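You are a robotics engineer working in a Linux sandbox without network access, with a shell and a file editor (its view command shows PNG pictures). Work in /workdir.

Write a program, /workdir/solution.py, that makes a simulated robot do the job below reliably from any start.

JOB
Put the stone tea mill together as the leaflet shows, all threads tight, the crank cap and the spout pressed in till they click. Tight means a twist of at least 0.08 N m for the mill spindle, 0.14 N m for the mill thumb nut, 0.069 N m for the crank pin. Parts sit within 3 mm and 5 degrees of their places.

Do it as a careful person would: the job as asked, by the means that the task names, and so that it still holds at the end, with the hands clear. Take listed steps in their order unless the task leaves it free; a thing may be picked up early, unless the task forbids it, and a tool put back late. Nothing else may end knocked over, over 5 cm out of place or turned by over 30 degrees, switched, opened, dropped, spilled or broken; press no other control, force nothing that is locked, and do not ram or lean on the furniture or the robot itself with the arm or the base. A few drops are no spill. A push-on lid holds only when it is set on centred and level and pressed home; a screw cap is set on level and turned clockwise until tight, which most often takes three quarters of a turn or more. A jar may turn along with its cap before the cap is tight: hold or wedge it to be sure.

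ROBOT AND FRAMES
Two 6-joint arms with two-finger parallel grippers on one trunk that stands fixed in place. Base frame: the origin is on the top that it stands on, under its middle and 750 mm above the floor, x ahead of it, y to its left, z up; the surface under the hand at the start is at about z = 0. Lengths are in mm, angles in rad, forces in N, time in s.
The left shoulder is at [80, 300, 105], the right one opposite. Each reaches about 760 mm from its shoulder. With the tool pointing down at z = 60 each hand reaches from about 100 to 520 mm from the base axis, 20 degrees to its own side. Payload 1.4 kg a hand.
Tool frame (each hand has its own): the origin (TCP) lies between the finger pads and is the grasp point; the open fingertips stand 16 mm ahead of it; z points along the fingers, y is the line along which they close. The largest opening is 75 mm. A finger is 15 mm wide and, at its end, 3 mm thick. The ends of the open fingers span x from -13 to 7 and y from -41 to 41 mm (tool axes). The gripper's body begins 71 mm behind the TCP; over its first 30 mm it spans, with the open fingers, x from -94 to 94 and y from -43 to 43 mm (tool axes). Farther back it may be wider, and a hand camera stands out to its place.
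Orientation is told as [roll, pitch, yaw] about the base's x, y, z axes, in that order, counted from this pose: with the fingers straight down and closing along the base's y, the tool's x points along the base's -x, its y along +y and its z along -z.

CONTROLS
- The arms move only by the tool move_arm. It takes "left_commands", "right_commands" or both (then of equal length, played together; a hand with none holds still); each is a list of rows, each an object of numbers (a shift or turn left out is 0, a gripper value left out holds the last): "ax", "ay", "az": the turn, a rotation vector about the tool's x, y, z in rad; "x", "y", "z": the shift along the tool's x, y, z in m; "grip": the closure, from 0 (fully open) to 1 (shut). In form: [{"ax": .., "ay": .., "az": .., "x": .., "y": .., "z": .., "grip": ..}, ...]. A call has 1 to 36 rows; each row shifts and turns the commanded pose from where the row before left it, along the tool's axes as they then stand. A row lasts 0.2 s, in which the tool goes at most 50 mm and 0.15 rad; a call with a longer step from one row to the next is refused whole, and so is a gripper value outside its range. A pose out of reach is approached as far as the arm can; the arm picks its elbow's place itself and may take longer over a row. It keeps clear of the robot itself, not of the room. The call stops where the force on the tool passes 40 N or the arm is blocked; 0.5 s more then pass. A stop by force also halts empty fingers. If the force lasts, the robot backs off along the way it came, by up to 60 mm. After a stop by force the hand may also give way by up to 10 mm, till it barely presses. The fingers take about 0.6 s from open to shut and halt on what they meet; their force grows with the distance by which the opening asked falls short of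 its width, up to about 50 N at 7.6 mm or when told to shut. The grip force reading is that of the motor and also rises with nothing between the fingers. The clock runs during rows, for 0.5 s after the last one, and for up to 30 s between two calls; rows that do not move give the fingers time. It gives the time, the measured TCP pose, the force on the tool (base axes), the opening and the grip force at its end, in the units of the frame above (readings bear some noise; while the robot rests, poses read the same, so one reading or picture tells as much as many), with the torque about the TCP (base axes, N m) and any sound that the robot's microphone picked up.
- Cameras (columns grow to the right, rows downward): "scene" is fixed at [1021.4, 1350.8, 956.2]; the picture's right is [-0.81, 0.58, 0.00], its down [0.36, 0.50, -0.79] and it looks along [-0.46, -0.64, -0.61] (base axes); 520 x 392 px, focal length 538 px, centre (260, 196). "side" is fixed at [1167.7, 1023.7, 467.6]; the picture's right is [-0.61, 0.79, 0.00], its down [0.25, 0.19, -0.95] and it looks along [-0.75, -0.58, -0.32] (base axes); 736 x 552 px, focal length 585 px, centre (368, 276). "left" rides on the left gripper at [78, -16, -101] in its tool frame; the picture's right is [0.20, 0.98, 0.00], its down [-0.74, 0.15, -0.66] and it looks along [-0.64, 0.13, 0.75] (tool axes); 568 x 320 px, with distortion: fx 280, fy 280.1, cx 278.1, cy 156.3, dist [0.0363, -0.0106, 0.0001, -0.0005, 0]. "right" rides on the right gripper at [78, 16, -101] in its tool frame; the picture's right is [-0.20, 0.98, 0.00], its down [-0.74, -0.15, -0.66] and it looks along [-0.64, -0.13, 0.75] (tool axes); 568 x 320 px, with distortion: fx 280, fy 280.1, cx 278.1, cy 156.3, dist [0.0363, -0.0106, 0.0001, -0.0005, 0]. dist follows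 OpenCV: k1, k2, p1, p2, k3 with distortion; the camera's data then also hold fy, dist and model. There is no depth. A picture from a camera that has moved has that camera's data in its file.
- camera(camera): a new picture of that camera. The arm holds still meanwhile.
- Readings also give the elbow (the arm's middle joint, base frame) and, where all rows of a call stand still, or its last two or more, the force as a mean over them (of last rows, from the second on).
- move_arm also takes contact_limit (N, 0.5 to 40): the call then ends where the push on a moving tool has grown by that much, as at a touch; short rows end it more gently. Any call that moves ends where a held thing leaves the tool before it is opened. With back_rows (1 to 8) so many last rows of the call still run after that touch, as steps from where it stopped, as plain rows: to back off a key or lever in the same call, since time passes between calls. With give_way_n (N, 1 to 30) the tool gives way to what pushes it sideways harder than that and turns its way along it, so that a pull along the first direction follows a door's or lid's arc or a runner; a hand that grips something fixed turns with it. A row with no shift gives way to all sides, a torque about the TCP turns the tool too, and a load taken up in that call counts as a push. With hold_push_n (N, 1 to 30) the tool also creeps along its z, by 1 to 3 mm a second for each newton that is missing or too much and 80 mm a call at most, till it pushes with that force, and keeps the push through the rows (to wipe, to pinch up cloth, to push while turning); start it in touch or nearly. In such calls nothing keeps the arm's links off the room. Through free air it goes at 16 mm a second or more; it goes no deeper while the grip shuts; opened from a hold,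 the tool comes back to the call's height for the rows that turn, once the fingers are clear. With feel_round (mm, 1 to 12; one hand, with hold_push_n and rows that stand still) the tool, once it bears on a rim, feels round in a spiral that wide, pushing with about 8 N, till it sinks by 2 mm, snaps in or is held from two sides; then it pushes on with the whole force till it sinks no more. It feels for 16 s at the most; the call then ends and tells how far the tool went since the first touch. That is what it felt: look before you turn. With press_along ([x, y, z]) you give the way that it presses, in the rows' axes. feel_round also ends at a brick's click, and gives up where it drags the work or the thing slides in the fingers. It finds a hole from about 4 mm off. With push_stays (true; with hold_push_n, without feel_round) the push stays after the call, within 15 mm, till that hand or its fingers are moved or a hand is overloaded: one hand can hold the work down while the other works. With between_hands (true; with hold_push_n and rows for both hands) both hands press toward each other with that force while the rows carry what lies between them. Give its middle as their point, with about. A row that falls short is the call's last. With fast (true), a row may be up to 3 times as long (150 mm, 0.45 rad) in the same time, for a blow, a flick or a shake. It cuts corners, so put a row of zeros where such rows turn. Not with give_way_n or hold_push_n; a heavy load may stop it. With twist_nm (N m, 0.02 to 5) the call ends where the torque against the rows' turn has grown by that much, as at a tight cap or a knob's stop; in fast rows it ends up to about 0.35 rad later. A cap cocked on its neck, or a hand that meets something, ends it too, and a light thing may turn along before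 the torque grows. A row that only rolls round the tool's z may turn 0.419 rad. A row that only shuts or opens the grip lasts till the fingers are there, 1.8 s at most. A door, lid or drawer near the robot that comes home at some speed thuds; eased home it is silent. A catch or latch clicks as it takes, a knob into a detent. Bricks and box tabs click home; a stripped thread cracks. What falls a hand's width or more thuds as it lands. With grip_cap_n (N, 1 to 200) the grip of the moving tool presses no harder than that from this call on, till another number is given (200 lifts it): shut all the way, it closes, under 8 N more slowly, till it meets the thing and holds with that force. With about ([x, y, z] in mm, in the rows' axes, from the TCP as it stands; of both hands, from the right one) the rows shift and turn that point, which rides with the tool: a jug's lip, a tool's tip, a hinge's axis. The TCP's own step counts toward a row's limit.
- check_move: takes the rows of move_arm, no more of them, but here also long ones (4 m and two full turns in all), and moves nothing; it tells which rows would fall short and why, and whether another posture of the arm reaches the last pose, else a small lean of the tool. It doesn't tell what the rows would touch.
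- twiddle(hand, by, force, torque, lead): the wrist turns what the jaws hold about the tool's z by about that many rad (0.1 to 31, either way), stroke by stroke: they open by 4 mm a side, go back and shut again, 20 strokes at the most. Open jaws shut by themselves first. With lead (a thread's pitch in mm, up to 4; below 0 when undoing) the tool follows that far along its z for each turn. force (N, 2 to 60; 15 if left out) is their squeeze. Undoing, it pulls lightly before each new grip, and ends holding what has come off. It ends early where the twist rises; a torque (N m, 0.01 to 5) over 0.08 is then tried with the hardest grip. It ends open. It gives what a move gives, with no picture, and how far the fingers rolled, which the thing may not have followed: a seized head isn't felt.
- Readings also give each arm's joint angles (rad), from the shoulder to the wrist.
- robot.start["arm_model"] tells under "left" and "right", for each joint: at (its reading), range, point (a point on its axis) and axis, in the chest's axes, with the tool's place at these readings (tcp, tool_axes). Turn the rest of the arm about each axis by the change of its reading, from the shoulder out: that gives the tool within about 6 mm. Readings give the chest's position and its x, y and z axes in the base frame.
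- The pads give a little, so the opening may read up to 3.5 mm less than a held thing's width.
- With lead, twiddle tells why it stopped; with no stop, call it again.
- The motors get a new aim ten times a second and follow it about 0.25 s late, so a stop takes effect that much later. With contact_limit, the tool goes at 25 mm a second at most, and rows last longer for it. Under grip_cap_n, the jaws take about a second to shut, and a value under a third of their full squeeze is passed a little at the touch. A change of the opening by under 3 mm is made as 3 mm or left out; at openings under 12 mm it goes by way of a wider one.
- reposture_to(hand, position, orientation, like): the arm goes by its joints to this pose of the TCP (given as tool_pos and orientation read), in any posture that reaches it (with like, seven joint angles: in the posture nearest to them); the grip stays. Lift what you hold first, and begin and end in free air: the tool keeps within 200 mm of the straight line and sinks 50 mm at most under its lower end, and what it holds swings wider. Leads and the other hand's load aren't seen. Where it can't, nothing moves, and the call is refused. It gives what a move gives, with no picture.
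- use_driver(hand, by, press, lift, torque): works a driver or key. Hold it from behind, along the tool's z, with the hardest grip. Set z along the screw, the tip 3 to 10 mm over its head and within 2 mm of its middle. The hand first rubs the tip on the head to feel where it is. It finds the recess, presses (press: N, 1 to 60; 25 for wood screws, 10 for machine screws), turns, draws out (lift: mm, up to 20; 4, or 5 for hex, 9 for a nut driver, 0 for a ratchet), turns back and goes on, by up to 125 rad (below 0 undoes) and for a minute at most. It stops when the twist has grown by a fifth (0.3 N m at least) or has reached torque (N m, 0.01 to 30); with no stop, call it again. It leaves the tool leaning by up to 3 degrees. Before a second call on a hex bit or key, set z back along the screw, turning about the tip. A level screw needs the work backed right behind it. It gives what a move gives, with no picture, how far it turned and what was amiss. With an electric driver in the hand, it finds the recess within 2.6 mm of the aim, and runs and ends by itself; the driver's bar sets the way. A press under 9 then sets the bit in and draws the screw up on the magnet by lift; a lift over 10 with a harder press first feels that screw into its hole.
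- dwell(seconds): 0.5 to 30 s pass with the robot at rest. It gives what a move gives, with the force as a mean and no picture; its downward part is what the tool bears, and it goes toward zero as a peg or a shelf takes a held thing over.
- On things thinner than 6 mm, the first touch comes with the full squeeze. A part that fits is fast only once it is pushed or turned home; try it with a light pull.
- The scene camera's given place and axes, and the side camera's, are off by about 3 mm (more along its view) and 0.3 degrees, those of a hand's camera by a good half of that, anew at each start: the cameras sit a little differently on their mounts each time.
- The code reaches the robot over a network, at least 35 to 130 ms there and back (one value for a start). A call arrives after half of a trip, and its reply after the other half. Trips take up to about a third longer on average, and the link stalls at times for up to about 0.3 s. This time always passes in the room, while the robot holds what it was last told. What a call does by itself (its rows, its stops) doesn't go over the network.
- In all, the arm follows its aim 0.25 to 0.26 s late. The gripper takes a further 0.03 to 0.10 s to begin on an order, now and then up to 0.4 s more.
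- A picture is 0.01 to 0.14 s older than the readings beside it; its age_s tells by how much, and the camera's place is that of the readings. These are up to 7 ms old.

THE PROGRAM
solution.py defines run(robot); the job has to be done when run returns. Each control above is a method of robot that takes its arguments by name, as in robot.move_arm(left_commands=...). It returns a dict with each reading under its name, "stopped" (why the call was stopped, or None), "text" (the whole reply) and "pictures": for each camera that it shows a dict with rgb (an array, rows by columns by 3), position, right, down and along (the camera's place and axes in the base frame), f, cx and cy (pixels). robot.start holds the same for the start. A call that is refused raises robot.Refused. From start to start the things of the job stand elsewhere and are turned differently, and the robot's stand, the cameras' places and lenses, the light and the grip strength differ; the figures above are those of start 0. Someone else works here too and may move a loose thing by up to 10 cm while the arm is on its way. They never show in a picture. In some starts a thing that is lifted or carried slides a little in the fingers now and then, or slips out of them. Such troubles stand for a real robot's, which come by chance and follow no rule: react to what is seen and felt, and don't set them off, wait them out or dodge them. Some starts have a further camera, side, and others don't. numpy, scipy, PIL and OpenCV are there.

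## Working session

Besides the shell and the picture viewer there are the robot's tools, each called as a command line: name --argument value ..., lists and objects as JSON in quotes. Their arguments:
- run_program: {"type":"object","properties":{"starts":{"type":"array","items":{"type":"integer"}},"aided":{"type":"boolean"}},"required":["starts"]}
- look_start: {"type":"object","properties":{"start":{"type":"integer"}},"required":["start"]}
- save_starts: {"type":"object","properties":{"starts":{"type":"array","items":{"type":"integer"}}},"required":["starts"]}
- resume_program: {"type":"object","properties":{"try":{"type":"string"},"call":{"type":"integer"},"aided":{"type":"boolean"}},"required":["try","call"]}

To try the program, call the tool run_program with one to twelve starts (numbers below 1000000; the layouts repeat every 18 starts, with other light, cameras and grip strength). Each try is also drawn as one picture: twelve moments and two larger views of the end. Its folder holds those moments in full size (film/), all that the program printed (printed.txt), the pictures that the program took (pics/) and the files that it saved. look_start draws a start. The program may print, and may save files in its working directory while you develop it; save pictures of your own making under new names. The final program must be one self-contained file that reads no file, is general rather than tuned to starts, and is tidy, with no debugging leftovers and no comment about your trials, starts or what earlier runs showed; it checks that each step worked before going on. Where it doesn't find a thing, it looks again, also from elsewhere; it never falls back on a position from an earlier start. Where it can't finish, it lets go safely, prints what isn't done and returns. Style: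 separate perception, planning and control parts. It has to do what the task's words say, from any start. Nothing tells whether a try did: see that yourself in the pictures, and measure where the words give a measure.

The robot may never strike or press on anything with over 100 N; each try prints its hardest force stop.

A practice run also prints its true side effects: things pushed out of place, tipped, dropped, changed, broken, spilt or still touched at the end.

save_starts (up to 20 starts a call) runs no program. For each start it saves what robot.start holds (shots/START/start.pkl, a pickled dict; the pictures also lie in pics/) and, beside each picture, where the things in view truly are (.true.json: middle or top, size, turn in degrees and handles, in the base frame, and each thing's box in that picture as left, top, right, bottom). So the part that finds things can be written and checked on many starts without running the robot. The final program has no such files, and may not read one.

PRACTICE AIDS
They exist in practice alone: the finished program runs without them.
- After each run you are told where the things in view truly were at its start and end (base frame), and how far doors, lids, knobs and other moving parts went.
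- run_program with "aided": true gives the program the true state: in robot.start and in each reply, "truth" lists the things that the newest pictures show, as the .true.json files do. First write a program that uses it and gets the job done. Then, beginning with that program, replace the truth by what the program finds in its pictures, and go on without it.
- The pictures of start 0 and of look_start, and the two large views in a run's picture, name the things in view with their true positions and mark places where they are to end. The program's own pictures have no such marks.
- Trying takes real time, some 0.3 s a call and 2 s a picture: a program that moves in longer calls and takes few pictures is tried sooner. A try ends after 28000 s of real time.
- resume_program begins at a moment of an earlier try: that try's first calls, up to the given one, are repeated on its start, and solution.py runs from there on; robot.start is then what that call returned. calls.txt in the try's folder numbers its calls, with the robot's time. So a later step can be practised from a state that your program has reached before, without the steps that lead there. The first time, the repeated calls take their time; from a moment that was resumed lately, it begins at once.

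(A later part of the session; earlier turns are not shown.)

```bash
cd /workdir; cat src/40_planning.py src/50_control.py
```

```text
# ======================================================================================================
# Planning
# ======================================================================================================

@dataclass(frozen=True)
class Step:
    """One step of the leaflet. The heights clear, mouth and rest count from the part's seat."""

    name: str
    host: str           # what the part goes on
    seat: tuple         # its place in the host's frame
    width: float        # across the fingers
    tip: float          # the fingertips stay so far above its foot
    clear: float        # from this height it comes straight down
    mouth: float        # here the close fit begins
    rest: float = 0.0   # here it stops when only set on
    force: float = 35.0
    finish: str = ""
    weight: float = 0.0


STEPS = (
    Step("mill spindle", "mill base", (0, 0, 100), 13.7, 18, 30, 10.2, 6, 45, "screw"),
    Step("brass sleeve", "mill spindle", (0, 0, 0), 21.5, 16, 72, 45),
    Step("runner stone", "mill spindle", (0, 0, 0), 42.6, 33, 72, 40, force=200, finish="align", weight=5.9),
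    Step("mill thumb nut", "mill spindle", (0, 0, 46), 26, 2.5, 32, 13.3, 6, 35, "screw"),
    Step("crank pin", "runner stone", (-80.6, 0, 24), 11.8, 28, 30, 11, 6, 45, "screw"),
    Step("crank grip", "crank pin", (0, 0, 12.3), 23.6, 20, 66, 44),
    Step("crank cap", "crank pin", (0, 0, 56.1), 19.6, 2, 28, 9, 2, 200, "press"),
    Step("copper hopper", "runner stone", (0, 0, 31.1), 60, 29, 45, 15, force=25),
    Step("hopper lid", "copper hopper", (0, 0, 43), 19.6, 18, 25, 7, force=25),
    Step("powder bowl", "mill base", (124, 0, 11), 58, 17, 64, 6.5, force=30),
    Step("powder sieve", "powder bowl", (0, 0, 28), 58, 7.5, 25, 6, force=25),
    Step("bamboo spout", "mill base", (84.5, 0, 63.3), 22, 2, 30, 16, 2, 30, "press"),
)

PAD = np.array([-2.5, 0.0, 6.0])
POLE = [(-30, 0, z, 65) for z in range(30, 700, 60)]
LEANS = np.arange(5, 56, 10) * DEG
AZIMUTHS = np.arange(-180, 180, 15) * DEG
LEAST_ROOM, LEAST_MARGIN = 3.0, 0.05


def hold(tip, lean, along=0.0):
    """The tool's pose in a part's frame, leaning over from -x, with the fingertips at the height tip."""
    height = tip + 9.2 * np.cos(lean) + (8.8 if lean > 0 else 1.8) * abs(np.sin(lean))
    return pose(turn((0, -lean, 0)) @ DOWN, (along, 0, height)) @ shift(*-PAD)


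def spins(angles):
    return np.array([upright(yaw=angle) for angle in angles])


def opening(step):
    return min(step.width + 24, FULL_GAP)


def arm_pose(arm, heading, radius, height, lean):
    """A tool's pose in the plane of the arm; the heading counts away from the robot's middle."""
    side = np.sign(arm.kinematics.base[1])
    return upright(*arm.kinematics.base, 0, side * heading) @ pose(turn((0, -lean, 0)) @ DOWN, (radius, 0, height))


def rest_pose(arm):
    return arm_pose(arm, 20 * DEG, 290, 330, 50 * DEG)


class Room:
    """What one arm has to keep clear of while the other rests. What it carries counts as part of the hand."""

    def __init__(self, scene, arm, other, ignore=()):
        self.arm = arm
        things = [thing for thing in scene.known if thing not in ignore]
        self.load = [thing for thing in things if thing.parent is arm.tool]
        self.solids = [(thing.shape, inverse(thing.pose), carry(thing.pose, thing.middle), thing.size)
                       for thing in things if thing not in self.load]
        hand, parked = hand_spheres(FULL_GAP, other.mount[:3, 3])[:15], rest_pose(other)
        self.robot = np.vstack([POLE, other.kinematics.spheres(other.kinematics.solve(parked[None])[0])[0],
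                                np.c_[carry(parked, hand[:, :3]), hand[:, 3] + 10],
                                [(*parked[:3, 3], 60), (*other.kinematics.base, 60, 80)]])
        self.stand = np.array([(*arm.kinematics.base, z, 60) for z in (20, 70, 120)])

    def judge(self, tools, gap, carried=False):
        """For each pose: the room left round hand and arm (mm), and the joints' margin (rad)."""
        angles, margin = self.arm.tool.angles_for(tools)
        room, reached = np.zeros(len(tools)), np.flatnonzero(margin > -0.1)
        hand = hand_spheres(gap, self.arm.mount[:3, 3])
        for thing in self.load * carried:
            hand = np.vstack([hand, np.c_[carry(thing.local, thing.corners), np.zeros(len(thing.corners))]])
        points = hand[:, :3] @ tools[reached, :3, :3].transpose(0, 2, 1) + tools[reached, None, :3, 3]
        links = self.arm.kinematics.spheres(angles[reached])
        points = np.concatenate([points, links[..., :3]], 1)
        radii = np.broadcast_to(np.r_[hand[:, 3], np.full(links.shape[1], 50.0)], points.shape[:2])
        free = points[..., 2] - radii
        for shape, to_local, middle, size in self.solids:
            near = np.nonzero(((points - middle) ** 2).sum(-1) < (size + radii + 30) ** 2)
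            if len(near[0]):
                local = carry(to_local, points[near])
                free[near] = np.minimum(free[near], np.min([s.distance(local) for s in shape], 0) - radii[near])
        bulk = np.r_[:15, len(hand):points.shape[1]]
        for spheres, own in ((self.robot, bulk), (self.stand, bulk[:15])):
            apart = np.linalg.norm(points[:, own, None] - spheres[:, :3], axis=-1) - spheres[:, 3]
            free[:, own] = np.minimum(free[:, own], apart.min(-1) - radii[:, own])
        room[reached] = free.min(1)
        return room, margin

    def cost(self, tools, gap, offsets):
        """How awkward each pose is, with the poses that the (world shift, tool shift) offsets lead to."""
        cost, fit = np.full(len(tools), np.inf), np.arange(len(tools))
        least = np.full((2, len(tools)), np.inf)
        for rise, back in offsets:
            judged = self.judge(shift(z=rise) @ tools[fit] @ shift(z=-back), gap)
            least[:, fit] = np.minimum(least[:, fit], judged)
            fit = np.flatnonzero((least[0] >= LEAST_ROOM) & (least[1] >= LEAST_MARGIN))
        roll = self.arm.tool.angles_for(tools[fit])[0][:, 5]
        cost[fit] = (4 / np.minimum(least[0, fit], 20)) ** 2 + (0.07 / least[1, fit]) ** 2 + 0.15 * roll ** 2
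        return cost

    def route(self, goal, gap):
        """Ways through the joints' space to a pose, the best first, each as a list of true poses to pass."""
        start, ways = self.arm.pose, []
        for rise_from, rise_to in itertools.product((0, 70, 150, 250), repeat=2):
            stops = [start, self._raised(start, rise_from), self._raised(goal, rise_to), goal]
            if not any(stop is None for stop in stops):
                angles = self.arm.tool.angles_for(np.array(stops))[0]
                ways.append((np.abs(np.diff(angles, axis=0)).max(1).sum(), stops, angles))
        tight = []
        for _, stops, angles in sorted(ways, key=lambda way: way[0]):
            tools = np.array([self.arm.kinematics.forward(a + share * (b - a))[0] for a, b in zip(angles, angles[1:])
                              for share in np.linspace(0, 1, 2 + int(np.abs(b - a).max() / 0.05))])
            drift = (start - tools[0], goal - tools[-1])
            tools += drift[0] + np.linspace(0, 1, len(tools))[:, None, None] * (drift[1] - drift[0])
            room = self.judge(tools, gap, carried=True)[0]
            from_ends = [np.linalg.norm(tools[:, :3, 3] - tools[end, :3, 3], axis=1) for end in (0, -1)]
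            wanted = np.minimum(25, np.minimum(room[0] + 0.3 * from_ends[0], room[-1] + 0.3 * from_ends[1]) - 3)
            shortfall = (wanted - room).max()
            if shortfall <= 0:
                yield stops[1:]
            elif room.min() >= min(room[0] - 1, room[-1] - 1, 8):
                tight.append((shortfall, stops[1:]))
        yield from (stops for _, stops in sorted(tight, key=lambda way: way[0]))

    def backed(self, tool, most):
        """The pose drawn back along the fingers, as far as the arm reaches."""
        options = np.array([tool @ shift(z=-back) for back in np.linspace(most, 10, 7)])
        return options[np.argmax(np.r_[self.arm.tool.angles_for(options[:-1])[1] > LEAST_MARGIN, True])]

    def _raised(self, tool, rise):
        """The pose lifted, and tipped outward as far as the arm needs for that."""
        outward = unit(np.r_[tool[:2, 3] - self.arm.kinematics.base, 0])
        options = np.array([pose(turn(np.cross(outward, UP) * tip) @ tool[:3, :3], tool[:3, 3] + rise * UP)
                            for tip in np.arange(0, 0.9, 0.1)])
        reached = np.flatnonzero(self.arm.tool.angles_for(options)[1] > LEAST_MARGIN)
        return tool if not rise else options[reached[0]] if len(reached) else None


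@dataclass
class Transfer:
    """How a part gets from where it is to a place: the arm, the tool's pose in the part's frame, and the
    part's pose at the end, in the place's frame."""

    cost: float
    arm: "Arm"
    grasp: np.ndarray
    landing: np.ndarray


class Planner:
    PICK = ((0, 0), (0, 25), (0, 70), (30, 0))

    def __init__(self, scene, arms):
        self.scene, self.arms = scene, arms

    def room(self, arm, *ignore):
        other, = (one for one in self.arms if one is not arm)
        return Room(self.scene, arm, other, ignore)

    @staticmethod
    def _choices(step):
        """The ways to hold a part, its turns at which each is as good, and the poses in which it may land."""
        if step.name != "bamboo spout":
            return [(hold(step.tip, lean), (lean - 20 * DEG) ** 2) for lean in LEANS], spins(AZIMUTHS), spins(AZIMUTHS)
        holds = [(shift(17) @ upright(yaw=yaw) @ hold(step.tip, lean), 0.0)
                 for yaw in (0, np.pi) for lean in np.arange(-20, 41, 5) * DEG]
        tips = [shift(z=11 * abs(np.sin(tip))) @ nudge([0, 0, 0, tip, 0, 0]) for tip in np.arange(-35, 36, 5) * DEG]
        return holds, spins([0]), np.array(tips)

    def _landing_costs(self, room, step, tools, clear):
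        offsets = ((0, 0), (clear / 3, 0), (clear, 0), (0, 25), (0, 50))
        return room.cost(tools.reshape(-1, 4, 4), min(step.width + 12, FULL_GAP), offsets).reshape(tools.shape[:-2])

    def transfers(self, step, source, place, clear, favourite=None):
        """The ways to take a part from the pose source to the pose place, the best first."""
        holds, turns, landings = self._choices(step)
        tools, found = np.array([tool for tool, _ in holds])[:, None], []
        extra = np.array([2 * tilt_of(landing) for landing in landings]) + np.zeros((len(turns), 1))
        if step.finish == "align":
            extra += 0.15 * np.abs(wrap(AZIMUTHS[:, None] - AZIMUTHS))
        for arm in self.arms:
            room = self.room(arm, self.scene[step.name])
            picks = room.cost((source @ turns @ tools).reshape(-1, 4, 4), opening(step), self.PICK)
            sets = self._landing_costs(room, step, place @ landings @ tools, clear)
            for (tool, bias), pick, set_down in zip(holds, picks.reshape(len(holds), -1), sets):
                total = pick[:, None] + set_down + extra + bias + 0.5 * (arm is not favourite)
                a, b = np.unravel_index(total.argmin(), total.shape)
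                if np.isfinite(total[a, b]):
                    found.append(Transfer(total[a, b], arm, turns[a] @ tool, landings[b] @ inverse(turns[a])))
        return sorted(found, key=lambda transfer: transfer.cost)

    def strokes(self, step, favourite=None):
        """The best way to turn a seated part: the arm, the lean, and the least and greatest azimuth."""
        thing, options = self.scene[step.name], []
        for arm in self.arms:
            room, place = self.room(arm, thing), thing.pose[:3, 3]
            x, y = place[:2] - arm.kinematics.base
            azimuths = np.arctan2(y, x) + np.arange(-95, 96, 5) * DEG
            for lean in np.arange(10, 51, 5) * DEG:
                tools = shift(*place) @ spins(azimuths) @ hold(step.tip, lean)
                fit = np.isfinite(room.cost(tools, step.width + 18, ((0, 0), (-step.rest / 2, 0), (8, 0))))
                fit &= np.isfinite(room.cost(tools[[len(tools) // 2]], step.width + 18, ((0, 35),)))
                ends = np.flatnonzero(np.diff(np.r_[0, fit, 0])).reshape(-1, 2)
                bias = 0.7 * (arm is favourite) - 2 * lean
                options += [(azimuths[b - 1] - azimuths[a] + bias, arm, lean, azimuths[a + 1], azimuths[b - 2])
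                            for a, b in ends if b - a > 8]
        if not options:
            raise Trouble(f"no arm can turn the {step.name}")
        return max(options, key=lambda option: option[0])[1:]
# ======================================================================================================
# Control
# ======================================================================================================

class Arm:
    """One arm. Goals are true poses; the commands and readings behind them stay in here."""

    STIFFNESS = np.array([80, 80, 80, 10, 10, 10]) * 1000.0

    def __init__(self, robot, side, scene):
        self.robot, self.side = robot, side
        self.lift, self.lift_point = 0.0, PAD
        self.reply = robot.start
        self.kinematics = Kinematics(robot.start, side)
        self.command = self._reading()
        self.tool = Tool(scene.estimate, self.kinematics, self.command)
        self.mount, self.pictures = inverse(self.command) @ picture_pose(robot.start["pictures"][side]), 1
        self.camera = Frame(scene.estimate)
        self.camera.put(self.tool, self.mount, spread(1.5, 1.8, 0.004, 0.004))
        self.fingers = Thing(scene.estimate, "fingers", finger_shape(FULL_GAP))
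        self.fingers.put(self.tool, np.eye(4), spread(0.2, 0.3, 0, 0))

    def sense(self, name):
        return np.array(self.reply[f"{self.side}_{name}"], float)

    def _reading(self):
        return pose(Rotation.from_euler("xyz", self.sense("orientation")).as_matrix() @ DOWN, self.sense("tool_pos"))

    @property
    def pose(self):
        return self.tool.pose

    @property
    def gap(self):
        return float(self.sense("finger_gap"))

    @property
    def clicked(self):
        return "click" in self.reply["text"]

    def view(self):
        picture = self.robot.camera(camera=self.side)["pictures"][self.side]
        self.pictures += 1
        self.mount = blend(self.mount, inverse(self._reading()) @ picture_pose(picture), 1 / self.pictures)
        self.tool.read(picture_pose(picture) @ inverse(self.mount))
        return View(picture, self.camera, hand_shape(self.gap))

    def _rows(self, commands):
        rows = []
        for before, after in zip([self.command] + commands, commands):
            step = inverse(before) @ after
            values = np.r_[step[:3, 3] / 1000, turn_vector(step[:3, :3])]
            rows.append(dict(zip(("x", "y", "z", "ax", "ay", "az"), values.tolist())))
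        return rows

    def attempt(self, commands, gaps=None, **options):
        """Send commanded poses, with finger openings by row number. Return why it stopped early, or None."""
        for first in range(0, len(commands), 36):
            batch = commands[first:first + 36]
            rows = self._rows(batch)
            for number, gap in (gaps or {}).items():
                if first <= number < first + 36:
                    rows[number - first]["grip"] = float(np.clip(1 - gap / FULL_GAP, 0, 1))
            self.reply = self.robot.move_arm(**{f"{self.side}_commands": rows}, **options)
            self.tool.read(self._reading())
            self.command = batch[-1]
            if self.reply["stopped"] or "out of reach" in self.reply["text"]:
                self.command = self.tool.reading
                return self.reply["stopped"] or "out of reach"
        return None

    def play(self, commands, gaps=None, **options):
        why = self.attempt(commands, gaps, **options)
        if why:
            raise Trouble(f"the {self.side} arm stopped: {why}")

    def allows(self, commands):
        """Whether the robot would follow these commands all the way."""
        some = [commands[k] for k in np.unique(np.linspace(0, len(commands) - 1, 30).round().astype(int))]
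        try:
            return "fall short" not in self.robot.check_move(**{f"{self.side}_commands": self._rows(some)})["text"]
        except self.robot.Refused:
            return True

    def open(self, gap):
        self.play([self.command], {0: gap})

    def close(self, force):
        self.play([self.command], {0: 0.0}, grip_cap_n=force)

    def _yield(self, angles, lift):
        """By how much the commands have to lead the joints for the hand to bear an upward force."""
        tool, points, axes = self.kinematics.forward(angles)
        return (np.cross(carry(tool, self.lift_point) - points, lift * UP) * axes).sum(1) / self.STIFFNESS

    def bearing(self, lift, point=None):
        """Commands by which the hand, where it is, takes up a weight (below 0: presses down) at a tool point."""
        angles = self.kinematics.solve(self.command)[0] - self._yield(self.tool.angles, self.lift)
        self.lift, self.lift_point = lift, self.lift_point if point is None else point
        return straight(self.command, self.kinematics.forward(angles + self._yield(self.tool.angles, lift))[0], 8)

    def joint_path(self, stops):
        """Commands that pass the true poses, with the joints turning evenly in between."""
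        angles = self.kinematics.solve(np.array([self.command] + [self.tool.reading_for(stop) for stop in stops]))[0]
        angles[1:] += [self._yield(row, self.lift) for row in angles[1:]]
        commands = []
        for a, b in zip(angles, angles[1:]):
            count = int(np.ceil(np.abs(b - a).max() / 0.14))
            while count:
                shares = np.r_[0, np.arange(count + 1) + 0.5, count + 1] / (count + 1)
                poses = [self.kinematics.forward(a + share * (b - a))[0] for share in shares]
                excess = max(max(length / 42, swing / 0.13) for length, swing in map(separation, poses, poses[1:]))
                if excess <= 1:
                    commands += poses[1:] if np.abs(b - a).max() > 0.005 else []
                    break
                count = int(np.ceil(count * excess))
        return commands or [self.command]

    def command_for(self, goal):
        """The command that brings the hand to a true pose, if the arm lags behind it as it does now."""
        reading, wanted = self.tool.reading, self.tool.reading_for(goal)
        return pose(wanted[:3, :3] @ reading[:3, :3].T @ self.command[:3, :3],
                    self.command[:3, 3] + wanted[:3, 3] - reading[:3, 3])

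    def go(self, goal, step=20.0, **options):
        """Move straight to a pose."""
        self.play(straight(self.command, self.command_for(goal), step), **options)

    def slide(self, offset, step=10.0, **options):
        self.play(straight(self.command, shift(*offset) @ self.command, step), **options)

    def settle(self, goal, point, across, along, tries=3):
        """Nudge the hand until a point of the tool is where it would be at the goal."""
        for _ in range(tries):
            miss = carry(goal, point) - carry(self.pose, point)
            if np.hypot(*miss[:2]) < across and abs(miss[2]) < along:
                break
            self.slide(miss * (1, 1, abs(miss[2]) > along))
```

```bash
cd /workdir; cat src/60_job.py dev/harness.py dev/dv.py dev/lg.sh dev/ed.py build.sh
```

```text
# ======================================================================================================
# The job
# ======================================================================================================

class Job:
    GOOD = 0.5
    GRIP_PLAY = np.array([1.5, 0.15, 1.5, 0.004, 0.04, 0.004])

    def __init__(self, robot):
        self.robot, self.scene = robot, Scene()
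        self.arms = [Arm(robot, side, self.scene) for side in ("left", "right")]
        self.planner = Planner(self.scene, self.arms)
        self.mill = self.scene["mill base"]
        self.active = None

    @property
    def favourite(self):
        return self.arms[int(self.mill.pose[1, 3] < 0)]

    # ---- looking -------------------------------------------------------------------------------------

    def calibrate(self, arm, view):
        """Fit the open fingers, which tells where the camera sits on the hand."""
        hand, view.hand, arm.fingers.shape = view.hand, None, finger_shape(arm.gap)
        self.scene.observe(view, [arm.fingers], 0.55)
        view.hand = hand

    def allow_for_chance(self, thing, scale):
        if isinstance(thing.parent, Tool):
            thing.loosen(scale * self.GRIP_PLAY, shift(*PAD))
        else:
            thing.loosen(scale * spread(0.7, 0.03, 0, 0.005 * (thing.name in TURNED)))

    def look(self, arm, *needed):
        """Take a picture and fit all that it shows; the needed things have to be found in it."""
        view = arm.view()
        held = [thing for thing in needed if thing.parent is arm.tool]
        for thing in needed:
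            self.allow_for_chance(thing, 1)
        for thing in held:
            swings = np.array([0, 1, -1, 2, -2, 3, -3]) * 0.1
            options = [shift(*PAD) @ nudge([0, 0, 0, 0, swing, 0]) @ shift(*-PAD) @ thing.local for swing in swings]
            if self.scene.choose(view, thing, options, self.GOOD) < self.GOOD:
                raise Trouble(f"the {thing.name} isn't in the fingers as it was")
        shares = self.scene.observe(view, [thing for thing in self.scene.in_view(view) if thing not in held])
        for thing in needed:
            if shares.get(thing, 1) < self.GOOD:
                self.allow_for_chance(thing, 5)
                if self.scene.observe(view, [thing], self.GOOD).get(thing, 0) < self.GOOD:
                    raise Trouble(f"the {thing.name} isn't where it was")
        return view

    # ---- moving about --------------------------------------------------------------------------------

    def travel(self, arm, goal, gap=None):
        if self.active not in (None, arm):
            self.park()
        self.active = arm
        for stops in itertools.islice(self.planner.room(arm).route(goal, max(gap or 0, arm.gap)), 5):
            commands = arm.joint_path(stops)
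            if arm.allows(commands):
                return arm.play(commands, gap and {0: gap})
        raise Trouble(f"the {arm.side} arm has no clear way")

    def park(self):
        if self.active:
            self.travel(self.active, rest_pose(self.active))
        self.active = None

    def reach_for(self, arm, thing, grasp, gap):
        """Bring the open hand round a thing; grasp is the tool's pose in the thing's frame."""
        self.travel(arm, self.planner.room(arm).backed(thing.pose @ grasp, 70), gap)
        self.calibrate(arm, self.look(arm, thing))
        arm.go(thing.pose @ grasp @ shift(z=-26))
        self.look(arm, thing)
        arm.go(thing.pose @ grasp @ shift(z=-6))
        arm.go(thing.pose @ grasp)
        arm.settle(thing.pose @ grasp, PAD, 1.3, 1.3, 2)

    def let_go(self, arm, step):
        if arm.lift:
            arm.play(arm.bearing(0.0))
        arm.tool.load = 0.0
        arm.open(min(step.width + 14, FULL_GAP))
        arm.go(self.planner.room(arm).backed(arm.pose, 50), 15)

    # ---- the steps -----------------------------------------------------------------------------------

    def place_of(self, step):
        place = self.scene[step.host].pose @ shift(*step.seat)
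        return upright(*place[:3, 3], yaw_of(self.mill.pose))

    def pick(self, step, transfer):
        arm, thing = transfer.arm, self.scene[step.name]
        self.reach_for(arm, thing, transfer.grasp, opening(step))
        arm.close(step.force)
        if abs(arm.gap + 1 - step.width) > 4:
            raise Trouble(f"the fingers missed the {thing.name}")
        support = thing.parent
        thing.hand_to(arm.tool, spread(1.0, 0.3, 0.01, 0.02 * (thing.name in TURNED)))
        if support:
            support.loosen(spread(1.5, 0, 0, 0.02))
        arm.tool.load = step.weight / 6
        start, taut = arm.pose, arm.bearing(step.weight, carry(thing.local, (0, 0, thing.middle[2])))
        arm.play(taut + straight(taut[-1], shift(z=16) @ taut[-1], 4))
        arm.go(shift(z=30) @ start)
        self.look(arm, thing)

    def set_on(self, step, arm, landing):
        thing, host = self.scene[step.name], self.scene[step.host]

        def goal(height):
            return shift(z=height) @ self.place_of(step) @ landing @ inverse(thing.local)

        def line_up(height, tolerance):
            arm.go(goal(height))
            arm.settle(goal(height), thing.local[:3, 3], tolerance, 2.5)

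        def height():
            return (thing.pose - self.place_of(step) @ landing)[2, 3]

        self.travel(arm, goal(step.clear))
        self.look(arm, thing, self.mill)
        if step.clear > step.mouth + 20:
            line_up(step.clear - 4, 2.0)
        for attempt in range(5):
            line_up(step.mouth + 6, 1.5)
            self.look(arm, thing)
            line_up(step.mouth + 3, 0.7)
            arm.slide((step.mouth - 7 - height()) * UP, 3)
            if height() > step.mouth - 2.2 and attempt:
                turns = np.linspace(0, 6 * np.pi, 25)
                arm.play([shift(turn * np.cos(turn) / 6, turn * np.sin(turn) / 6) @ arm.command for turn in turns]
                         + [arm.command])
            if height() < step.mouth - 2.2:
                break
        else:
            raise Trouble(f"the {thing.name} doesn't go on the {host.name}")
        if height() > step.rest + 1:
            arm.slide((step.rest - 2 - height()) * UP, 6)
        thing.hand_to(host, spread(0.7, 1.5, 0.015, 0.01 * (thing.name in TURNED)))

    def misfit(self, step):
        """How far a part lies beside its seat and above it, and how much it tilts."""
        here = inverse(self.place_of(step)) @ self.scene[step.name].pose
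        return np.hypot(*here[:2, 3]), here[2, 3], tilt_of(here)

    def arc(self, arm, step, lean, start, end, angle=0.14):
        """Commands that swing the hand round a part's axis, sinking with its thread."""
        place, lag = self.scene[step.name].pose[:3, 3], (arm.command - arm.tool.reading)[:3, 3]
        azimuths = np.linspace(start, end, 1 + int(np.ceil(abs(end - start) / angle)))[1:]
        return [shift(0, 0, lag[2]) @ arm.tool.reading_for(upright(*place, azimuth) @ hold(step.tip, lean))
                for azimuth in azimuths]

    def screw(self, step):
        thing = self.scene[step.name]
        arm, lean, low, high = self.planner.strokes(step, self.favourite)
        gap = step.width + 18

        def tool(azimuth):
            return upright(*thing.pose[:3, 3], azimuth) @ hold(step.tip, lean)

        def azimuth():
            return low + wrap(yaw_of(arm.pose @ inverse(hold(step.tip, lean))) - low + 0.5) - 0.5

        self.reach_for(arm, thing, inverse(thing.pose) @ tool((low + high) / 2), gap)
        start, firm = (low + high) / 2, 0
        for count in range(45):
            end = max(low, start - 0.45) if firm else low
            arm.close(step.force)
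            why = arm.attempt(straight(arm.command, arm.command) + self.arc(arm, step, lean, start, end),
                              **({} if firm else dict(twist_nm=0.12)))
            twist, turned = arm.sense("ft_torque")[2], start - azimuth()
            firm = firm + 1 if why or twist > 0.13 else 0
            if not firm:
                thing.nominal = shift(z=-turned / (2 * np.pi)) @ thing.nominal
            if count % 4 == 0 or firm:
                thing.loosen(spread(0.3, 0.5, 0.005, 0))
                self.look(arm, *([self.scene[step.host]] * (step.host == "runner stone")))
            if firm >= 3:
                return self.let_go(arm, step)
            arm.open(gap)
            start = min(high, azimuth() + 0.45) if firm else high
            arm.play(straight(arm.command, arm.command_for(tool(azimuth())))
                     + self.arc(arm, step, lean, azimuth(), start, 0.25), fast=True)
            arm.settle(tool(start), PAD, 2.2, 1.5, 1)
        raise Trouble(f"the {thing.name} doesn't get tight")

    def align(self, step):
        """Turn the runner by its hub until the crank points away from the spout."""
        thing = self.scene[step.name]
        for _ in range(6):
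            miss = wrap(yaw_of(self.mill.pose) - yaw_of(thing.pose))
            if abs(miss) < 2.5 * DEG:
                return
            arm, lean, low, high = self.planner.strokes(step, self.favourite)
            swing = np.clip(miss, low - high, high - low)
            middle = (low + high) / 2
            start = np.clip(middle, low - min(swing, 0), high - max(swing, 0))
            grasp = inverse(thing.pose) @ upright(*thing.pose[:3, 3], middle) @ hold(step.tip, lean)
            self.reach_for(arm, thing, grasp, opening(step))
            arm.play([arm.command] + self.arc(arm, step, lean, middle, start))
            arm.close(25)
            arm.play(self.arc(arm, step, lean, start, start + swing))
            arm.open(opening(step))
            arm.play(self.arc(arm, step, lean, start + swing, middle) or [arm.command])
            thing.put(thing.parent, thing.local @ upright(yaw=swing), spread(0.4, 0.3, 0.004, 0.05))
            self.let_go(arm, step)
            self.look(arm, thing)
        raise Trouble("the crank doesn't turn")

    def press(self, step, arm):
        point = carry(inverse(arm.pose), self.place_of(step)[:3, 3]) if step.name == "crank cap" else PAD
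        for force in range(5, 36, 5):
            why = arm.attempt(arm.bearing(-force, point))
            if arm.clicked or why:
                break

    def fit(self, step):
        thing = self.scene[step.name]
        transfers = self.planner.transfers(step, thing.pose, self.place_of(step), step.clear, self.favourite)
        if not transfers:
            raise Trouble(f"no arm can bring the {thing.name} to its place")
        arm = transfers[0].arm
        self.pick(step, transfers[0])
        self.set_on(step, arm, transfers[0].landing)
        if step.finish == "press":
            self.press(step, arm)
        self.let_go(arm, step)
        self.look(arm, thing)
        if step.finish == "screw":
            self.screw(step)
        if step.finish == "align":
            self.align(step)

    def rise(self):
        for arm in self.arms:
            arm.play(straight(arm.command, rest_pose(arm)))
"""dev harness: logging, overlays, state saving around lib.Job"""
from dv import *
import lib,traceback,copy
class Spy:
    def __init__(s,r,n=0): s.r=r; s.start=r.start; s.Refused=r.Refused; s.truth={}; s.n=n; s.t=r.start['t']; s.note(r.start)
    def note(s,rep):
        s.t=rep.get('t',s.t)
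        for t in rep.get('truth') or []: s.truth[t['name']]=t
    def __getattr__(s,n):
        f=getattr(s.r,n)
        def call(**kw):
            s.n+=1; rep=f(**kw); s.note(rep)
            if n=='check_move' and 'fall short' in rep['text']: log('   CHECK',rep['text'][:300].replace('\n',' | '))
            return rep
        return call
LOG=None; G={}
def log(*a,show=False):
    global LOG
    if LOG is None: LOG=open('log.txt','a')
    print(*a,file=LOG,flush=True)
    if show: print(*a)
def caller(depth=2):
    names=[f.name for f in traceback.extract_stack()[:-depth] if f.filename.endswith('lib.py') and f.name not in('play','attempt','fit','run')]
    return '.'.join(names[-2:])
def f1(v,n=1): return '('+','.join('%.*f'%(n,x) for x in v)+')'
_attempt=Arm.attempt
def attempt(a,commands,gaps=None,**o):
    why=_attempt(a,commands,gaps,**o); r=a.reply; job=G['job']; lag=a.tool.reading[:3,3]-commands[-1][:3,3]
    extra=[l for l in r['text'].split('\n') if not re.match(r'(t|left_[\w ]+|right_[\w ]+|chest \w+):|(left|right) joints allow',l) and l.strip()]
    rel=''
    st=G.get('step')
    if st and job.scene[st.name].known and job.scene[st.host].known:
        th=job.scene[st.name]; D=inverse(job.place_of(st))@th.pose
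        if th.parent is a.tool and np.abs(D[:2,3]).max()<20: rel=' rel'+f1(D[:3,3])+f1(D[:2,2]/DEG)
    log('%4d %6.1f %s %-20s n%-2d p%s lag%s F%s Tz%.2f g%.1f/%.0f%s %s %s'%(a.robot.n,r['t'],a.side[0],caller(),len(commands),f1(a.pose[:3,3],0),f1(lag),f1(a.sense('ft_force'),0),a.sense('ft_torque')[2],a.gap,a.sense('gripper_force'),rel,why or '',' | '.join(extra)[:260]))
    return why
Arm.attempt=attempt
_observe=Scene.observe
def observe(sc,view,things,least=.4):
    t0=time.process_time(); P={t:t.pose for t in things}; C=view.camera.pose
    sh=_observe(sc,view,things,least); job=G['job']; n=job.robot.n
    if things and things[0].name=='fingers':
        if sh and min(sh.values())<.55: log('        fingers',short(sh))
        return sh
    moved=' '.join('%s%s'%(t.name.split()[-1],f1((t.pose-P[t])[:3,3])) for t in things if np.abs((t.pose-P[t])[:3,3]).max()>1.5)
    log('%4d        look %-16s cam%s %s %s cpu%.1f'%(n,caller(),f1((view.camera.pose-C)[:3,3]),short(sh),moved,time.process_time()-t0))
    G['last']=(n,view,things)
    if G.get('draw',True):
        os.makedirs('v',exist_ok=True)
        cv2.imwrite(f'v/{n:04d}.jpg',overlay(sc,view,things,label=f'{n} {caller()}'))
    if G.get('dump',True):
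        os.makedirs('d',exist_ok=True); pickle.dump((sc,view),open(f'd/{n:04d}.pkl','wb'))
    return sh
Scene.observe=observe
def start_number(): return int(re.search(r'start(\d+)',os.getcwd()).group(1))
def save(job,name):
    r=job.robot; job.robot=None; reps=[a.reply for a in job.arms]
    for a in job.arms: a.robot=None; a.reply={k:v for k,v in a.reply.items() if k!='pictures'}
    pickle.dump((r.n,job),open(f'{name}.state','wb'))
    job.robot=r
    for a,rep in zip(job.arms,reps): a.robot=r; a.reply=rep
    log('SAVED',name,'call',r.n,'t',r.t)
def load(robot,path):
    n,job=pickle.load(open(path,'rb')); job.robot=Spy(robot,n)
    for a in job.arms: a.robot=job.robot
    for t in job.scene.things.values(): reshape(t)
    G['job']=job; return job
def fresh(robot,seeded=True):
    job=G['job']=Job(Spy(robot))
    if seeded: seed(job.scene,shot_truth(start_number()%18),2.0)
    return job
def report(job,st):
    th=job.scene[st.name]; D=inverse(job.mill.pose)@th.pose; t=job.robot.truth.get(st.name)
    log('DONE %s call %d t %.0f in mill %s tilt %.1f yaw %.0f misfit %s | truth %s'%(st.name,job.robot.n,job.robot.t,f1(D[:3,3]),tilt_of(D)/DEG,yaw_of(D)/DEG,f1(np.array(job.misfit(st))*(1,1,1/DEG)),t and (t['centre'],t['tilt'],t['yaw'])),show=True)
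def steps(job,which):
    for k in which:
        st=G['step']=STEPS[k]; log('=====',k,st.name)
        try: job.fit(st)
        except Trouble as e:
            log('TROUBLE',st.name,e,'call',job.robot.n,show=True); save(job,'trouble'); return False
        report(job,st); save(job,f's{k}')
    return True
"""dev helpers around lib"""
import sys,pickle,glob,json,time,re,os
from lib import *
np.set_printoptions(precision=2,suppress=True,linewidth=170)
def nat(s): return [int(t) if t.isdigit() else t for t in re.split(r'(\d+)',s)]
HEIGHT={'mill base':110,'peg board':20,'mill spindle':59.3,'brass sleeve':40,'runner stone':46,'mill thumb nut':17,'crank pin':65,'crank grip':44,'crank cap':16,'copper hopper':50,'hopper lid':33,'powder bowl':34,'powder sieve':18,'bamboo spout':18,'paper cup':146}
def true_pose(t):
    T=upright(*t['centre'],np.radians(t['yaw']))@shift(z=-HEIGHT[t['name']]/2)
    return T@shift({'mill base':-40,'runner stone':22.5}.get(t['name'],0))
def shot_truth(k):
    T={}
    for f in glob.glob(f'/workdir/shots/{k}/pics/*.true.json'):
        for t in json.load(open(f))['things']: T[t['name']]=t
    return T
def seed(scene,truth,sig=1.0,noise=0,rng=None):
    for n,t in truth.items():
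        if n in SHAPES and n not in PEGS:
            T=true_pose(t); T[2,3]=0
            if noise: T[:2,3]+=rng.normal(0,noise,2)
            scene[n].put(None,T,spread(max(sig,noise),.3,.002,.015 if n in('mill base','peg board','runner stone','bamboo spout') else 0))
    for n,p in PEGS.items(): scene[n].put(scene['peg board'],shift(*p),spread(.4,.1,.005,0))
def overlay(scene,view,things=None,scale=2,label='',gamma=.8,crop=None):
    things=things or [t for t in scene.things.values() if t.known]
    im=cv2.resize((255*(view.rgb[:,:,::-1]/255.)**gamma).astype(np.uint8),None,fx=scale,fy=scale,interpolation=cv2.INTER_CUBIC)
    for t,e in scene.edges(view,things).items():
        if len(e)==0: continue
        m,c=e.measure(view,.45)
        for u,ok in zip(e.pixels,(c>0)&(np.abs(m)<.9)):
            cv2.circle(im,tuple(np.round(((u+.5)*scale-.5)*16).astype(int).tolist()),13,(0,255,0) if ok else (0,0,255),-1,cv2.LINE_AA,4)
    if crop: im=im[int(crop[1]*scale):int(crop[3]*scale),int(crop[0]*scale):int(crop[2]*scale)].copy()
    cv2.putText(im,label,(4,16),0,.5,(0,255,255),1); return im
def tile(ims,cols):
    h=max(i.shape[0] for i in ims);w=max(i.shape[1] for i in ims)
    ims=[cv2.copyMakeBorder(i,0,h-i.shape[0],0,w-i.shape[1],0) for i in ims]
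    while len(ims)%cols: ims.append(np.zeros_like(ims[0]))
    return np.vstack([np.hstack(ims[i:i+cols]) for i in range(0,len(ims),cols)])
class Fake:
    def __init__(s,k): s.start=pickle.load(open(f'/workdir/shots/{k}/start.pkl','rb'))
    def camera(s,camera): return {'pictures':{camera:s.pic}}
def short(sh): return ' '.join('%s=%.2f'%(t.name.split()[-1],v) for t,v in sh.items())
def dpose(A,B):
    D=inverse(A)@B; return np.r_[D[:3,3],turn_vector(D[:3,:3])/DEG]
def reshape(t):
    n=Thing(Filter(),t.name,SHAPES.get(t.name.rstrip(' 0123456789'),t.shape)); t.shape,t.corners,t.middle,t.size=n.shape,n.corners,n.middle,n.size
#!/bin/bash
# lg.sh RUN FROM TO : log lines by call number
awk -v a=${2:-0} -v b=${3:-99999} '{n=$1+0; if(n>0) c=n; if(c>=a&&c<=b) print}' /workdir/runs/$1/log.txt | sed -E 's/left_mean force.*//; s/ +/ /g; s/ cpu[0-9.]+//' | cut -c1-${4:-200}
"""tiny editing helpers"""
class File:
    def __init__(s,p): s.p='/workdir/'+p; s.t=open(s.p).read()
    def rep(s,a,b,n=1):
        assert s.t.count(a)>=1,('missing',a[:70]); assert n==0 or s.t.count(a)==n,('count',s.t.count(a),a[:70]); s.t=s.t.replace(a,b); return s
    def between(s,a,b,new):
        i=s.t.index(a); j=s.t.index(b,i+len(a)) if b else len(s.t); s.t=s.t[:i]+new+s.t[j:]; return s
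    def save(s): open(s.p,'w').write(s.t)
#!/bin/bash
# joins src/ into lib.py (for experiments) ; with "final" also into solution.py
cd /workdir
python3 - "$@" <<'P'
import glob,sys
text='\n\n\n'.join(open(f).read().strip('\n') for f in sorted(glob.glob('src/*.py')))+'\n'
open('dev/lib.py','w').write(text)
if 'final' in sys.argv: open('solution.py','w').write(text)
P
```

```bash
cd /workdir; ./build.sh; cat solution.py
```

```text
import sys; sys.path.insert(0,'/workdir/dev')
from harness import *
def run(robot):
    job=fresh(robot); job.rise(); k=start_number()
    if k in (0,12): steps(job,range(11))
    if k==7: steps(job,[9,10,11])
    if k==13: steps(job,[11])
```

run_program --starts '[0,12,7,13]' --aided true

```text
start 0: the program ran to its end; ended at 531 s after 325 calls; force stops 0; side effects: none; picture: runs/012_start0/film.png
truly, at the start (base frame, mm): mill base middle [278.0, 500.0, 55.0], turned 89.0 degrees; brass sleeve middle [271.0, 318.0, 30.0], turned 93.0 degrees; runner stone middle [468.0, 688.0, 23.0], turned -112.0 degrees; crank grip middle [339.0, 321.0, 32.0], turned 93.0 degrees; copper hopper middle [117.0, 558.0, 25.0], turned 119.0 degrees; hopper lid middle [203.0, 826.0, 17.0], turned 74.0 degrees; powder bowl middle [517.0, 156.0, 17.0], turned 88.0 degrees; powder sieve middle [415.0, 155.0, 9.0], turned 69.0 degrees; mill spindle middle [275.0, 250.0, 40.0], turned 93.0 degrees; mill thumb nut middle [410.0, 256.0, 18.0], turned 93.0 degrees; crank pin middle [343.0, 253.0, 43.0], turned 93.0 degrees; crank cap middle [407.0, 324.0, 18.0], turned 93.0 degrees; bamboo spout middle [462.0, 421.0, 9.0], turned 103.0 degrees; paper cup middle [388.0, -293.0, 73.0], turned 101.0 degrees; peg board middle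 [341.0, 287.0, 10.0], turned 93.0 degrees; paper cup middle [397.0, -53.0, 73.0], turned 102.0 degrees
truly, at the end (base frame, mm): mill base middle [278.0, 500.0, 55.0], turned 89.0 degrees; brass sleeve middle [277.0, 460.0, 120.0], turned 89.0 degrees; runner stone middle [283.0, 438.0, 123.0], turned 103.0 degrees; crank grip middle [338.0, 321.0, 32.0], turned 92.0 degrees; copper hopper middle [117.0, 558.0, 25.0], turned 119.0 degrees; hopper lid middle [203.0, 826.0, 17.0], turned 74.0 degrees; powder bowl middle [517.0, 156.0, 17.0], turned 88.0 degrees; powder sieve middle [415.0, 155.0, 9.0], turned 69.0 degrees; mill spindle middle [277.0, 460.0, 130.0], turned 120.0 degrees; mill thumb nut middle [277.0, 460.0, 156.0], turned 134.0 degrees; crank pin middle [148.0, 207.0, 7.0], turned 21.0 degrees; crank cap middle [404.0, 321.0, 18.0], turned 91.0 degrees; bamboo spout middle [462.0, 421.0, 9.0], turned 103.0 degrees; peg board middle [339.0, 287.0, 10.0], turned 92.0 degrees; paper cup middle [388.0, -293.0, 73.0], turned 101.0 degrees; leaflet middle [-59.0, 641.0, 133.0], turned 89.0 degrees
DONE mill spindle call 105 t 190 in mill (0.7,-0.4,99.1) tilt 0.9 yaw 30 misfit (0.7,-0.9,1.0) | truth ([277.0, 460.0, 130.0], 0, 120.0)
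DONE brass sleeve call 130 t 219 in mill (-0.2,0.2,100.8) tilt 2.1 yaw -0 misfit (0.8,1.3,2.1) | truth ([277.0, 460.0, 120.0], 0, 89.0)
DONE runner stone call 169 t 268 in mill (-0.2,-0.3,100.3) tilt 0.1 yaw 0 misfit (0.5,0.5,0.0) | truth ([283.0, 438.0, 123.0], 0, 103.0)
DONE mill thumb nut call 304 t 508 in mill (-0.0,-0.3,146.8) tilt 0.8 yaw 45 misfit (0.6,1.2,0.7) | truth ([277.0, 460.0, 156.0], 0, 134.0)
TROUBLE crank pin the crank pin isn't where it was call 325

start 12: the program ran to its end; ended at 323 s after 205 calls; force stops 0; side effects: mill nut is still touched; picture: runs/012_start12/film.png
truly, at the start (base frame, mm): mill base middle [316.0, -195.0, 55.0], turned -89.0 degrees; brass sleeve middle [312.0, -4.0, 30.0], turned -85.0 degrees; runner stone middle [190.0, -455.0, 23.0], turned 104.0 degrees; crank grip middle [244.0, -9.0, 32.0], turned -85.0 degrees; copper hopper middle [477.0, -362.0, 25.0], turned -96.0 degrees; hopper lid middle [456.0, -455.0, 17.0], turned -118.0 degrees; powder bowl middle [202.0, 197.0, 17.0], turned -107.0 degrees; powder sieve middle [282.0, 155.0, 9.0], turned -90.0 degrees; mill spindle middle [307.0, 64.0, 40.0], turned -85.0 degrees; mill thumb nut middle [171.0, 53.0, 18.0], turned -85.0 degrees; crank pin middle [239.0, 58.0, 43.0], turned -85.0 degrees; crank cap middle [177.0, -15.0, 18.0], turned -85.0 degrees; bamboo spout middle [168.0, -165.0, 9.0], turned -121.0 degrees; paper cup middle [203.0, 353.0, 73.0], turned -78.0 degrees; leaflet middle [693.0, -190.0, 133.0], turned -90.0 degrees; peg board middle [242.0, 24.0, 10.0], turned -85.0 degrees
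truly, at the end (base frame, mm): mill base middle [315.0, -195.0, 55.0], turned -89.0 degrees; runner stone middle [318.0, -133.0, 123.0], turned -98.0 degrees; crank grip middle [244.0, -10.0, 32.0], turned -86.0 degrees; copper hopper middle [477.0, -362.0, 25.0], turned -96.0 degrees; hopper lid middle [456.0, -455.0, 17.0], turned -118.0 degrees; powder bowl middle [202.0, 197.0, 17.0], turned -107.0 degrees; powder sieve middle [282.0, 155.0, 9.0], turned -90.0 degrees; mill spindle middle [315.0, -155.0, 130.0], turned -104.0 degrees; mill thumb nut middle [318.0, -153.0, 170.0], turned -134.0 degrees; crank pin middle [239.0, 58.0, 43.0], turned -86.0 degrees; crank cap middle [176.0, -15.0, 18.0], turned -86.0 degrees; bamboo spout middle [168.0, -165.0, 9.0], turned -121.0 degrees; peg board middle [241.0, 24.0, 10.0], turned -86.0 degrees; paper cup middle [203.0, 353.0, 73.0], turned -78.0 degrees; leaflet middle [693.0, -190.0, 133.0], turned -90.0 degrees
DONE mill spindle call 112 t 203 in mill (-0.2,0.1,99.6) tilt 0.8 yaw -15 misfit (0.2,-0.4,0.8) | truth ([315.0, -155.0, 130.0], 0, -104.0)
DONE brass sleeve call 135 t 230 in mill (-0.6,1.3,99.7) tilt 1.2 yaw -15 misfit (1.4,-0.2,1.2) | truth ([315.0, -154.0, 120.0], 0, -104.0)
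DONE runner stone call 174 t 283 in mill (0.3,0.3,100.4) tilt 0.1 yaw 1 misfit (0.4,0.6,0.1) | truth ([318.0, -133.0, 123.0], 0, -98.0)
TROUBLE mill thumb nut the mill thumb nut isn't in the fingers as it was call 205

start 7: the program ran to its end; ended at 108 s after 87 calls; force stops 0; side effects: none; picture: runs/012_start7/film.png
truly, at the start (base frame, mm): mill base middle [299.0, -403.0, 55.0], turned -93.0 degrees; brass sleeve middle [330.0, -189.0, 30.0], turned -90.0 degrees; runner stone middle [246.0, -647.0, 23.0], turned 88.0 degrees; crank grip middle [262.0, -189.0, 32.0], turned -90.0 degrees; copper hopper middle [503.0, -525.0, 25.0], turned -76.0 degrees; hopper lid middle [445.0, -619.0, 17.0], turned -124.0 degrees; powder bowl middle [199.0, -43.0, 17.0], turned -92.0 degrees; powder sieve middle [281.0, -29.0, 9.0], turned -95.0 degrees; mill spindle middle [330.0, -121.0, 40.0], turned -90.0 degrees; mill thumb nut middle [194.0, -121.0, 18.0], turned -90.0 degrees; crank pin middle [262.0, -121.0, 43.0], turned -90.0 degrees; crank cap middle [194.0, -189.0, 18.0], turned -90.0 degrees; bamboo spout middle [152.0, -475.0, 9.0], turned -64.0 degrees; paper cup middle [212.0, 392.0, 73.0], turned -80.0 degrees; peg board middle [262.0, -155.0, 10.0], turned -90.0 degrees; paper cup middle [203.0, 153.0, 73.0], turned -78.0 degrees
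truly, at the end (base frame, mm): mill base middle [299.0, -403.0, 55.0], turned -93.0 degrees; runner stone middle [246.0, -647.0, 23.0], turned 88.0 degrees; crank grip middle [262.0, -189.0, 32.0], turned -90.0 degrees; copper hopper middle [503.0, -525.0, 25.0], turned -76.0 degrees; hopper lid middle [445.0, -619.0, 17.0], turned -124.0 degrees; powder bowl middle [294.0, -487.0, 29.0], turned 132.0 degrees; powder sieve middle [294.0, -486.0, 48.0], turned 147.0 degrees; mill spindle middle [330.0, -121.0, 40.0], turned -90.0 degrees; mill thumb nut middle [194.0, -121.0, 18.0], turned -90.0 degrees; crank pin middle [262.0, -121.0, 43.0], turned -90.0 degrees; crank cap middle [194.0, -189.0, 18.0], turned -90.0 degrees; bamboo spout middle [296.0, -445.0, 73.0], turned -93.0 degrees; paper cup middle [212.0, 392.0, 73.0], turned -80.0 degrees; peg board middle [262.0, -155.0, 10.0], turned -90.0 degrees; paper cup middle [203.0, 153.0, 73.0], turned -78.0 degrees; leaflet middle [704.0, -436.0, 133.0], turned -91.0 degrees
DONE powder bowl call 29 t 38 in mill (123.5,-0.1,12.7) tilt 0.4 yaw -135 misfit (0.6,1.7,0.4) | truth ([294.0, -487.0, 29.0], 0, 132.0)
DONE powder sieve call 53 t 68 in mill (123.4,-0.2,39.4) tilt 0.2 yaw -120 misfit (0.1,-1.1,0.2) | truth ([294.0, -486.0, 48.0], 0, 147.0)
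DONE bamboo spout call 87 t 108 in mill (82.6,-0.0,64.0) tilt 0.5 yaw 0 misfit (1.9,0.7,0.5) | truth ([296.0, -445.0, 73.0], 0, -93.0)

start 13: the program ran to its end; ended at 5 s after 2 calls; force stops 0; side effects: none; picture: runs/012_start13/film.png
truly, at the start (base frame, mm): mill base middle [256.0, -143.0, 55.0], turned -89.0 degrees; brass sleeve middle [266.0, 38.0, 30.0], turned -87.0 degrees; runner stone middle [182.0, -379.0, 23.0], turned 102.0 degrees; crank grip middle [198.0, 35.0, 32.0], turned -87.0 degrees; copper hopper middle [363.0, -328.0, 25.0], turned -111.0 degrees; hopper lid middle [375.0, -459.0, 17.0], turned -120.0 degrees; powder bowl middle [20.0, 139.0, 17.0], turned -61.0 degrees; powder sieve middle [188.0, 217.0, 9.0], turned -81.0 degrees; mill spindle middle [262.0, 106.0, 40.0], turned -87.0 degrees; mill thumb nut middle [126.0, 99.0, 18.0], turned -87.0 degrees; crank pin middle [194.0, 103.0, 43.0], turned -87.0 degrees; crank cap middle [130.0, 31.0, 18.0], turned -87.0 degrees; bamboo spout middle [101.0, -177.0, 9.0], turned -80.0 degrees; leaflet middle [622.0, -192.0, 133.0], turned -90.0 degrees; paper cup middle [153.0, 403.0, 73.0], turned -78.0 degrees; peg board middle [196.0, 69.0, 10.0], turned -87.0 degrees
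truly, at the end (base frame, mm): mill base middle [256.0, -143.0, 55.0], turned -89.0 degrees; brass sleeve middle [266.0, 38.0, 30.0], turned -87.0 degrees; runner stone middle [182.0, -379.0, 23.0], turned 102.0 degrees; crank grip middle [198.0, 35.0, 32.0], turned -87.0 degrees; copper hopper middle [363.0, -328.0, 25.0], turned -111.0 degrees; hopper lid middle [375.0, -459.0, 17.0], turned -120.0 degrees; powder bowl middle [20.0, 139.0, 17.0], turned -61.0 degrees; powder sieve middle [188.0, 217.0, 9.0], turned -81.0 degrees; mill spindle middle [262.0, 106.0, 40.0], turned -87.0 degrees; mill thumb nut middle [126.0, 99.0, 18.0], turned -87.0 degrees; crank pin middle [194.0, 103.0, 43.0], turned -87.0 degrees; crank cap middle [130.0, 31.0, 18.0], turned -87.0 degrees; bamboo spout middle [101.0, -177.0, 9.0], turned -80.0 degrees; paper cup middle [153.0, 403.0, 73.0], turned -78.0 degrees; paper cup middle [162.0, 642.0, 73.0], turned -80.0 degrees; leaflet middle [622.0, -192.0, 133.0], turned -90.0 degrees
TROUBLE bamboo spout no arm can bring the bamboo spout to its place call 2
```

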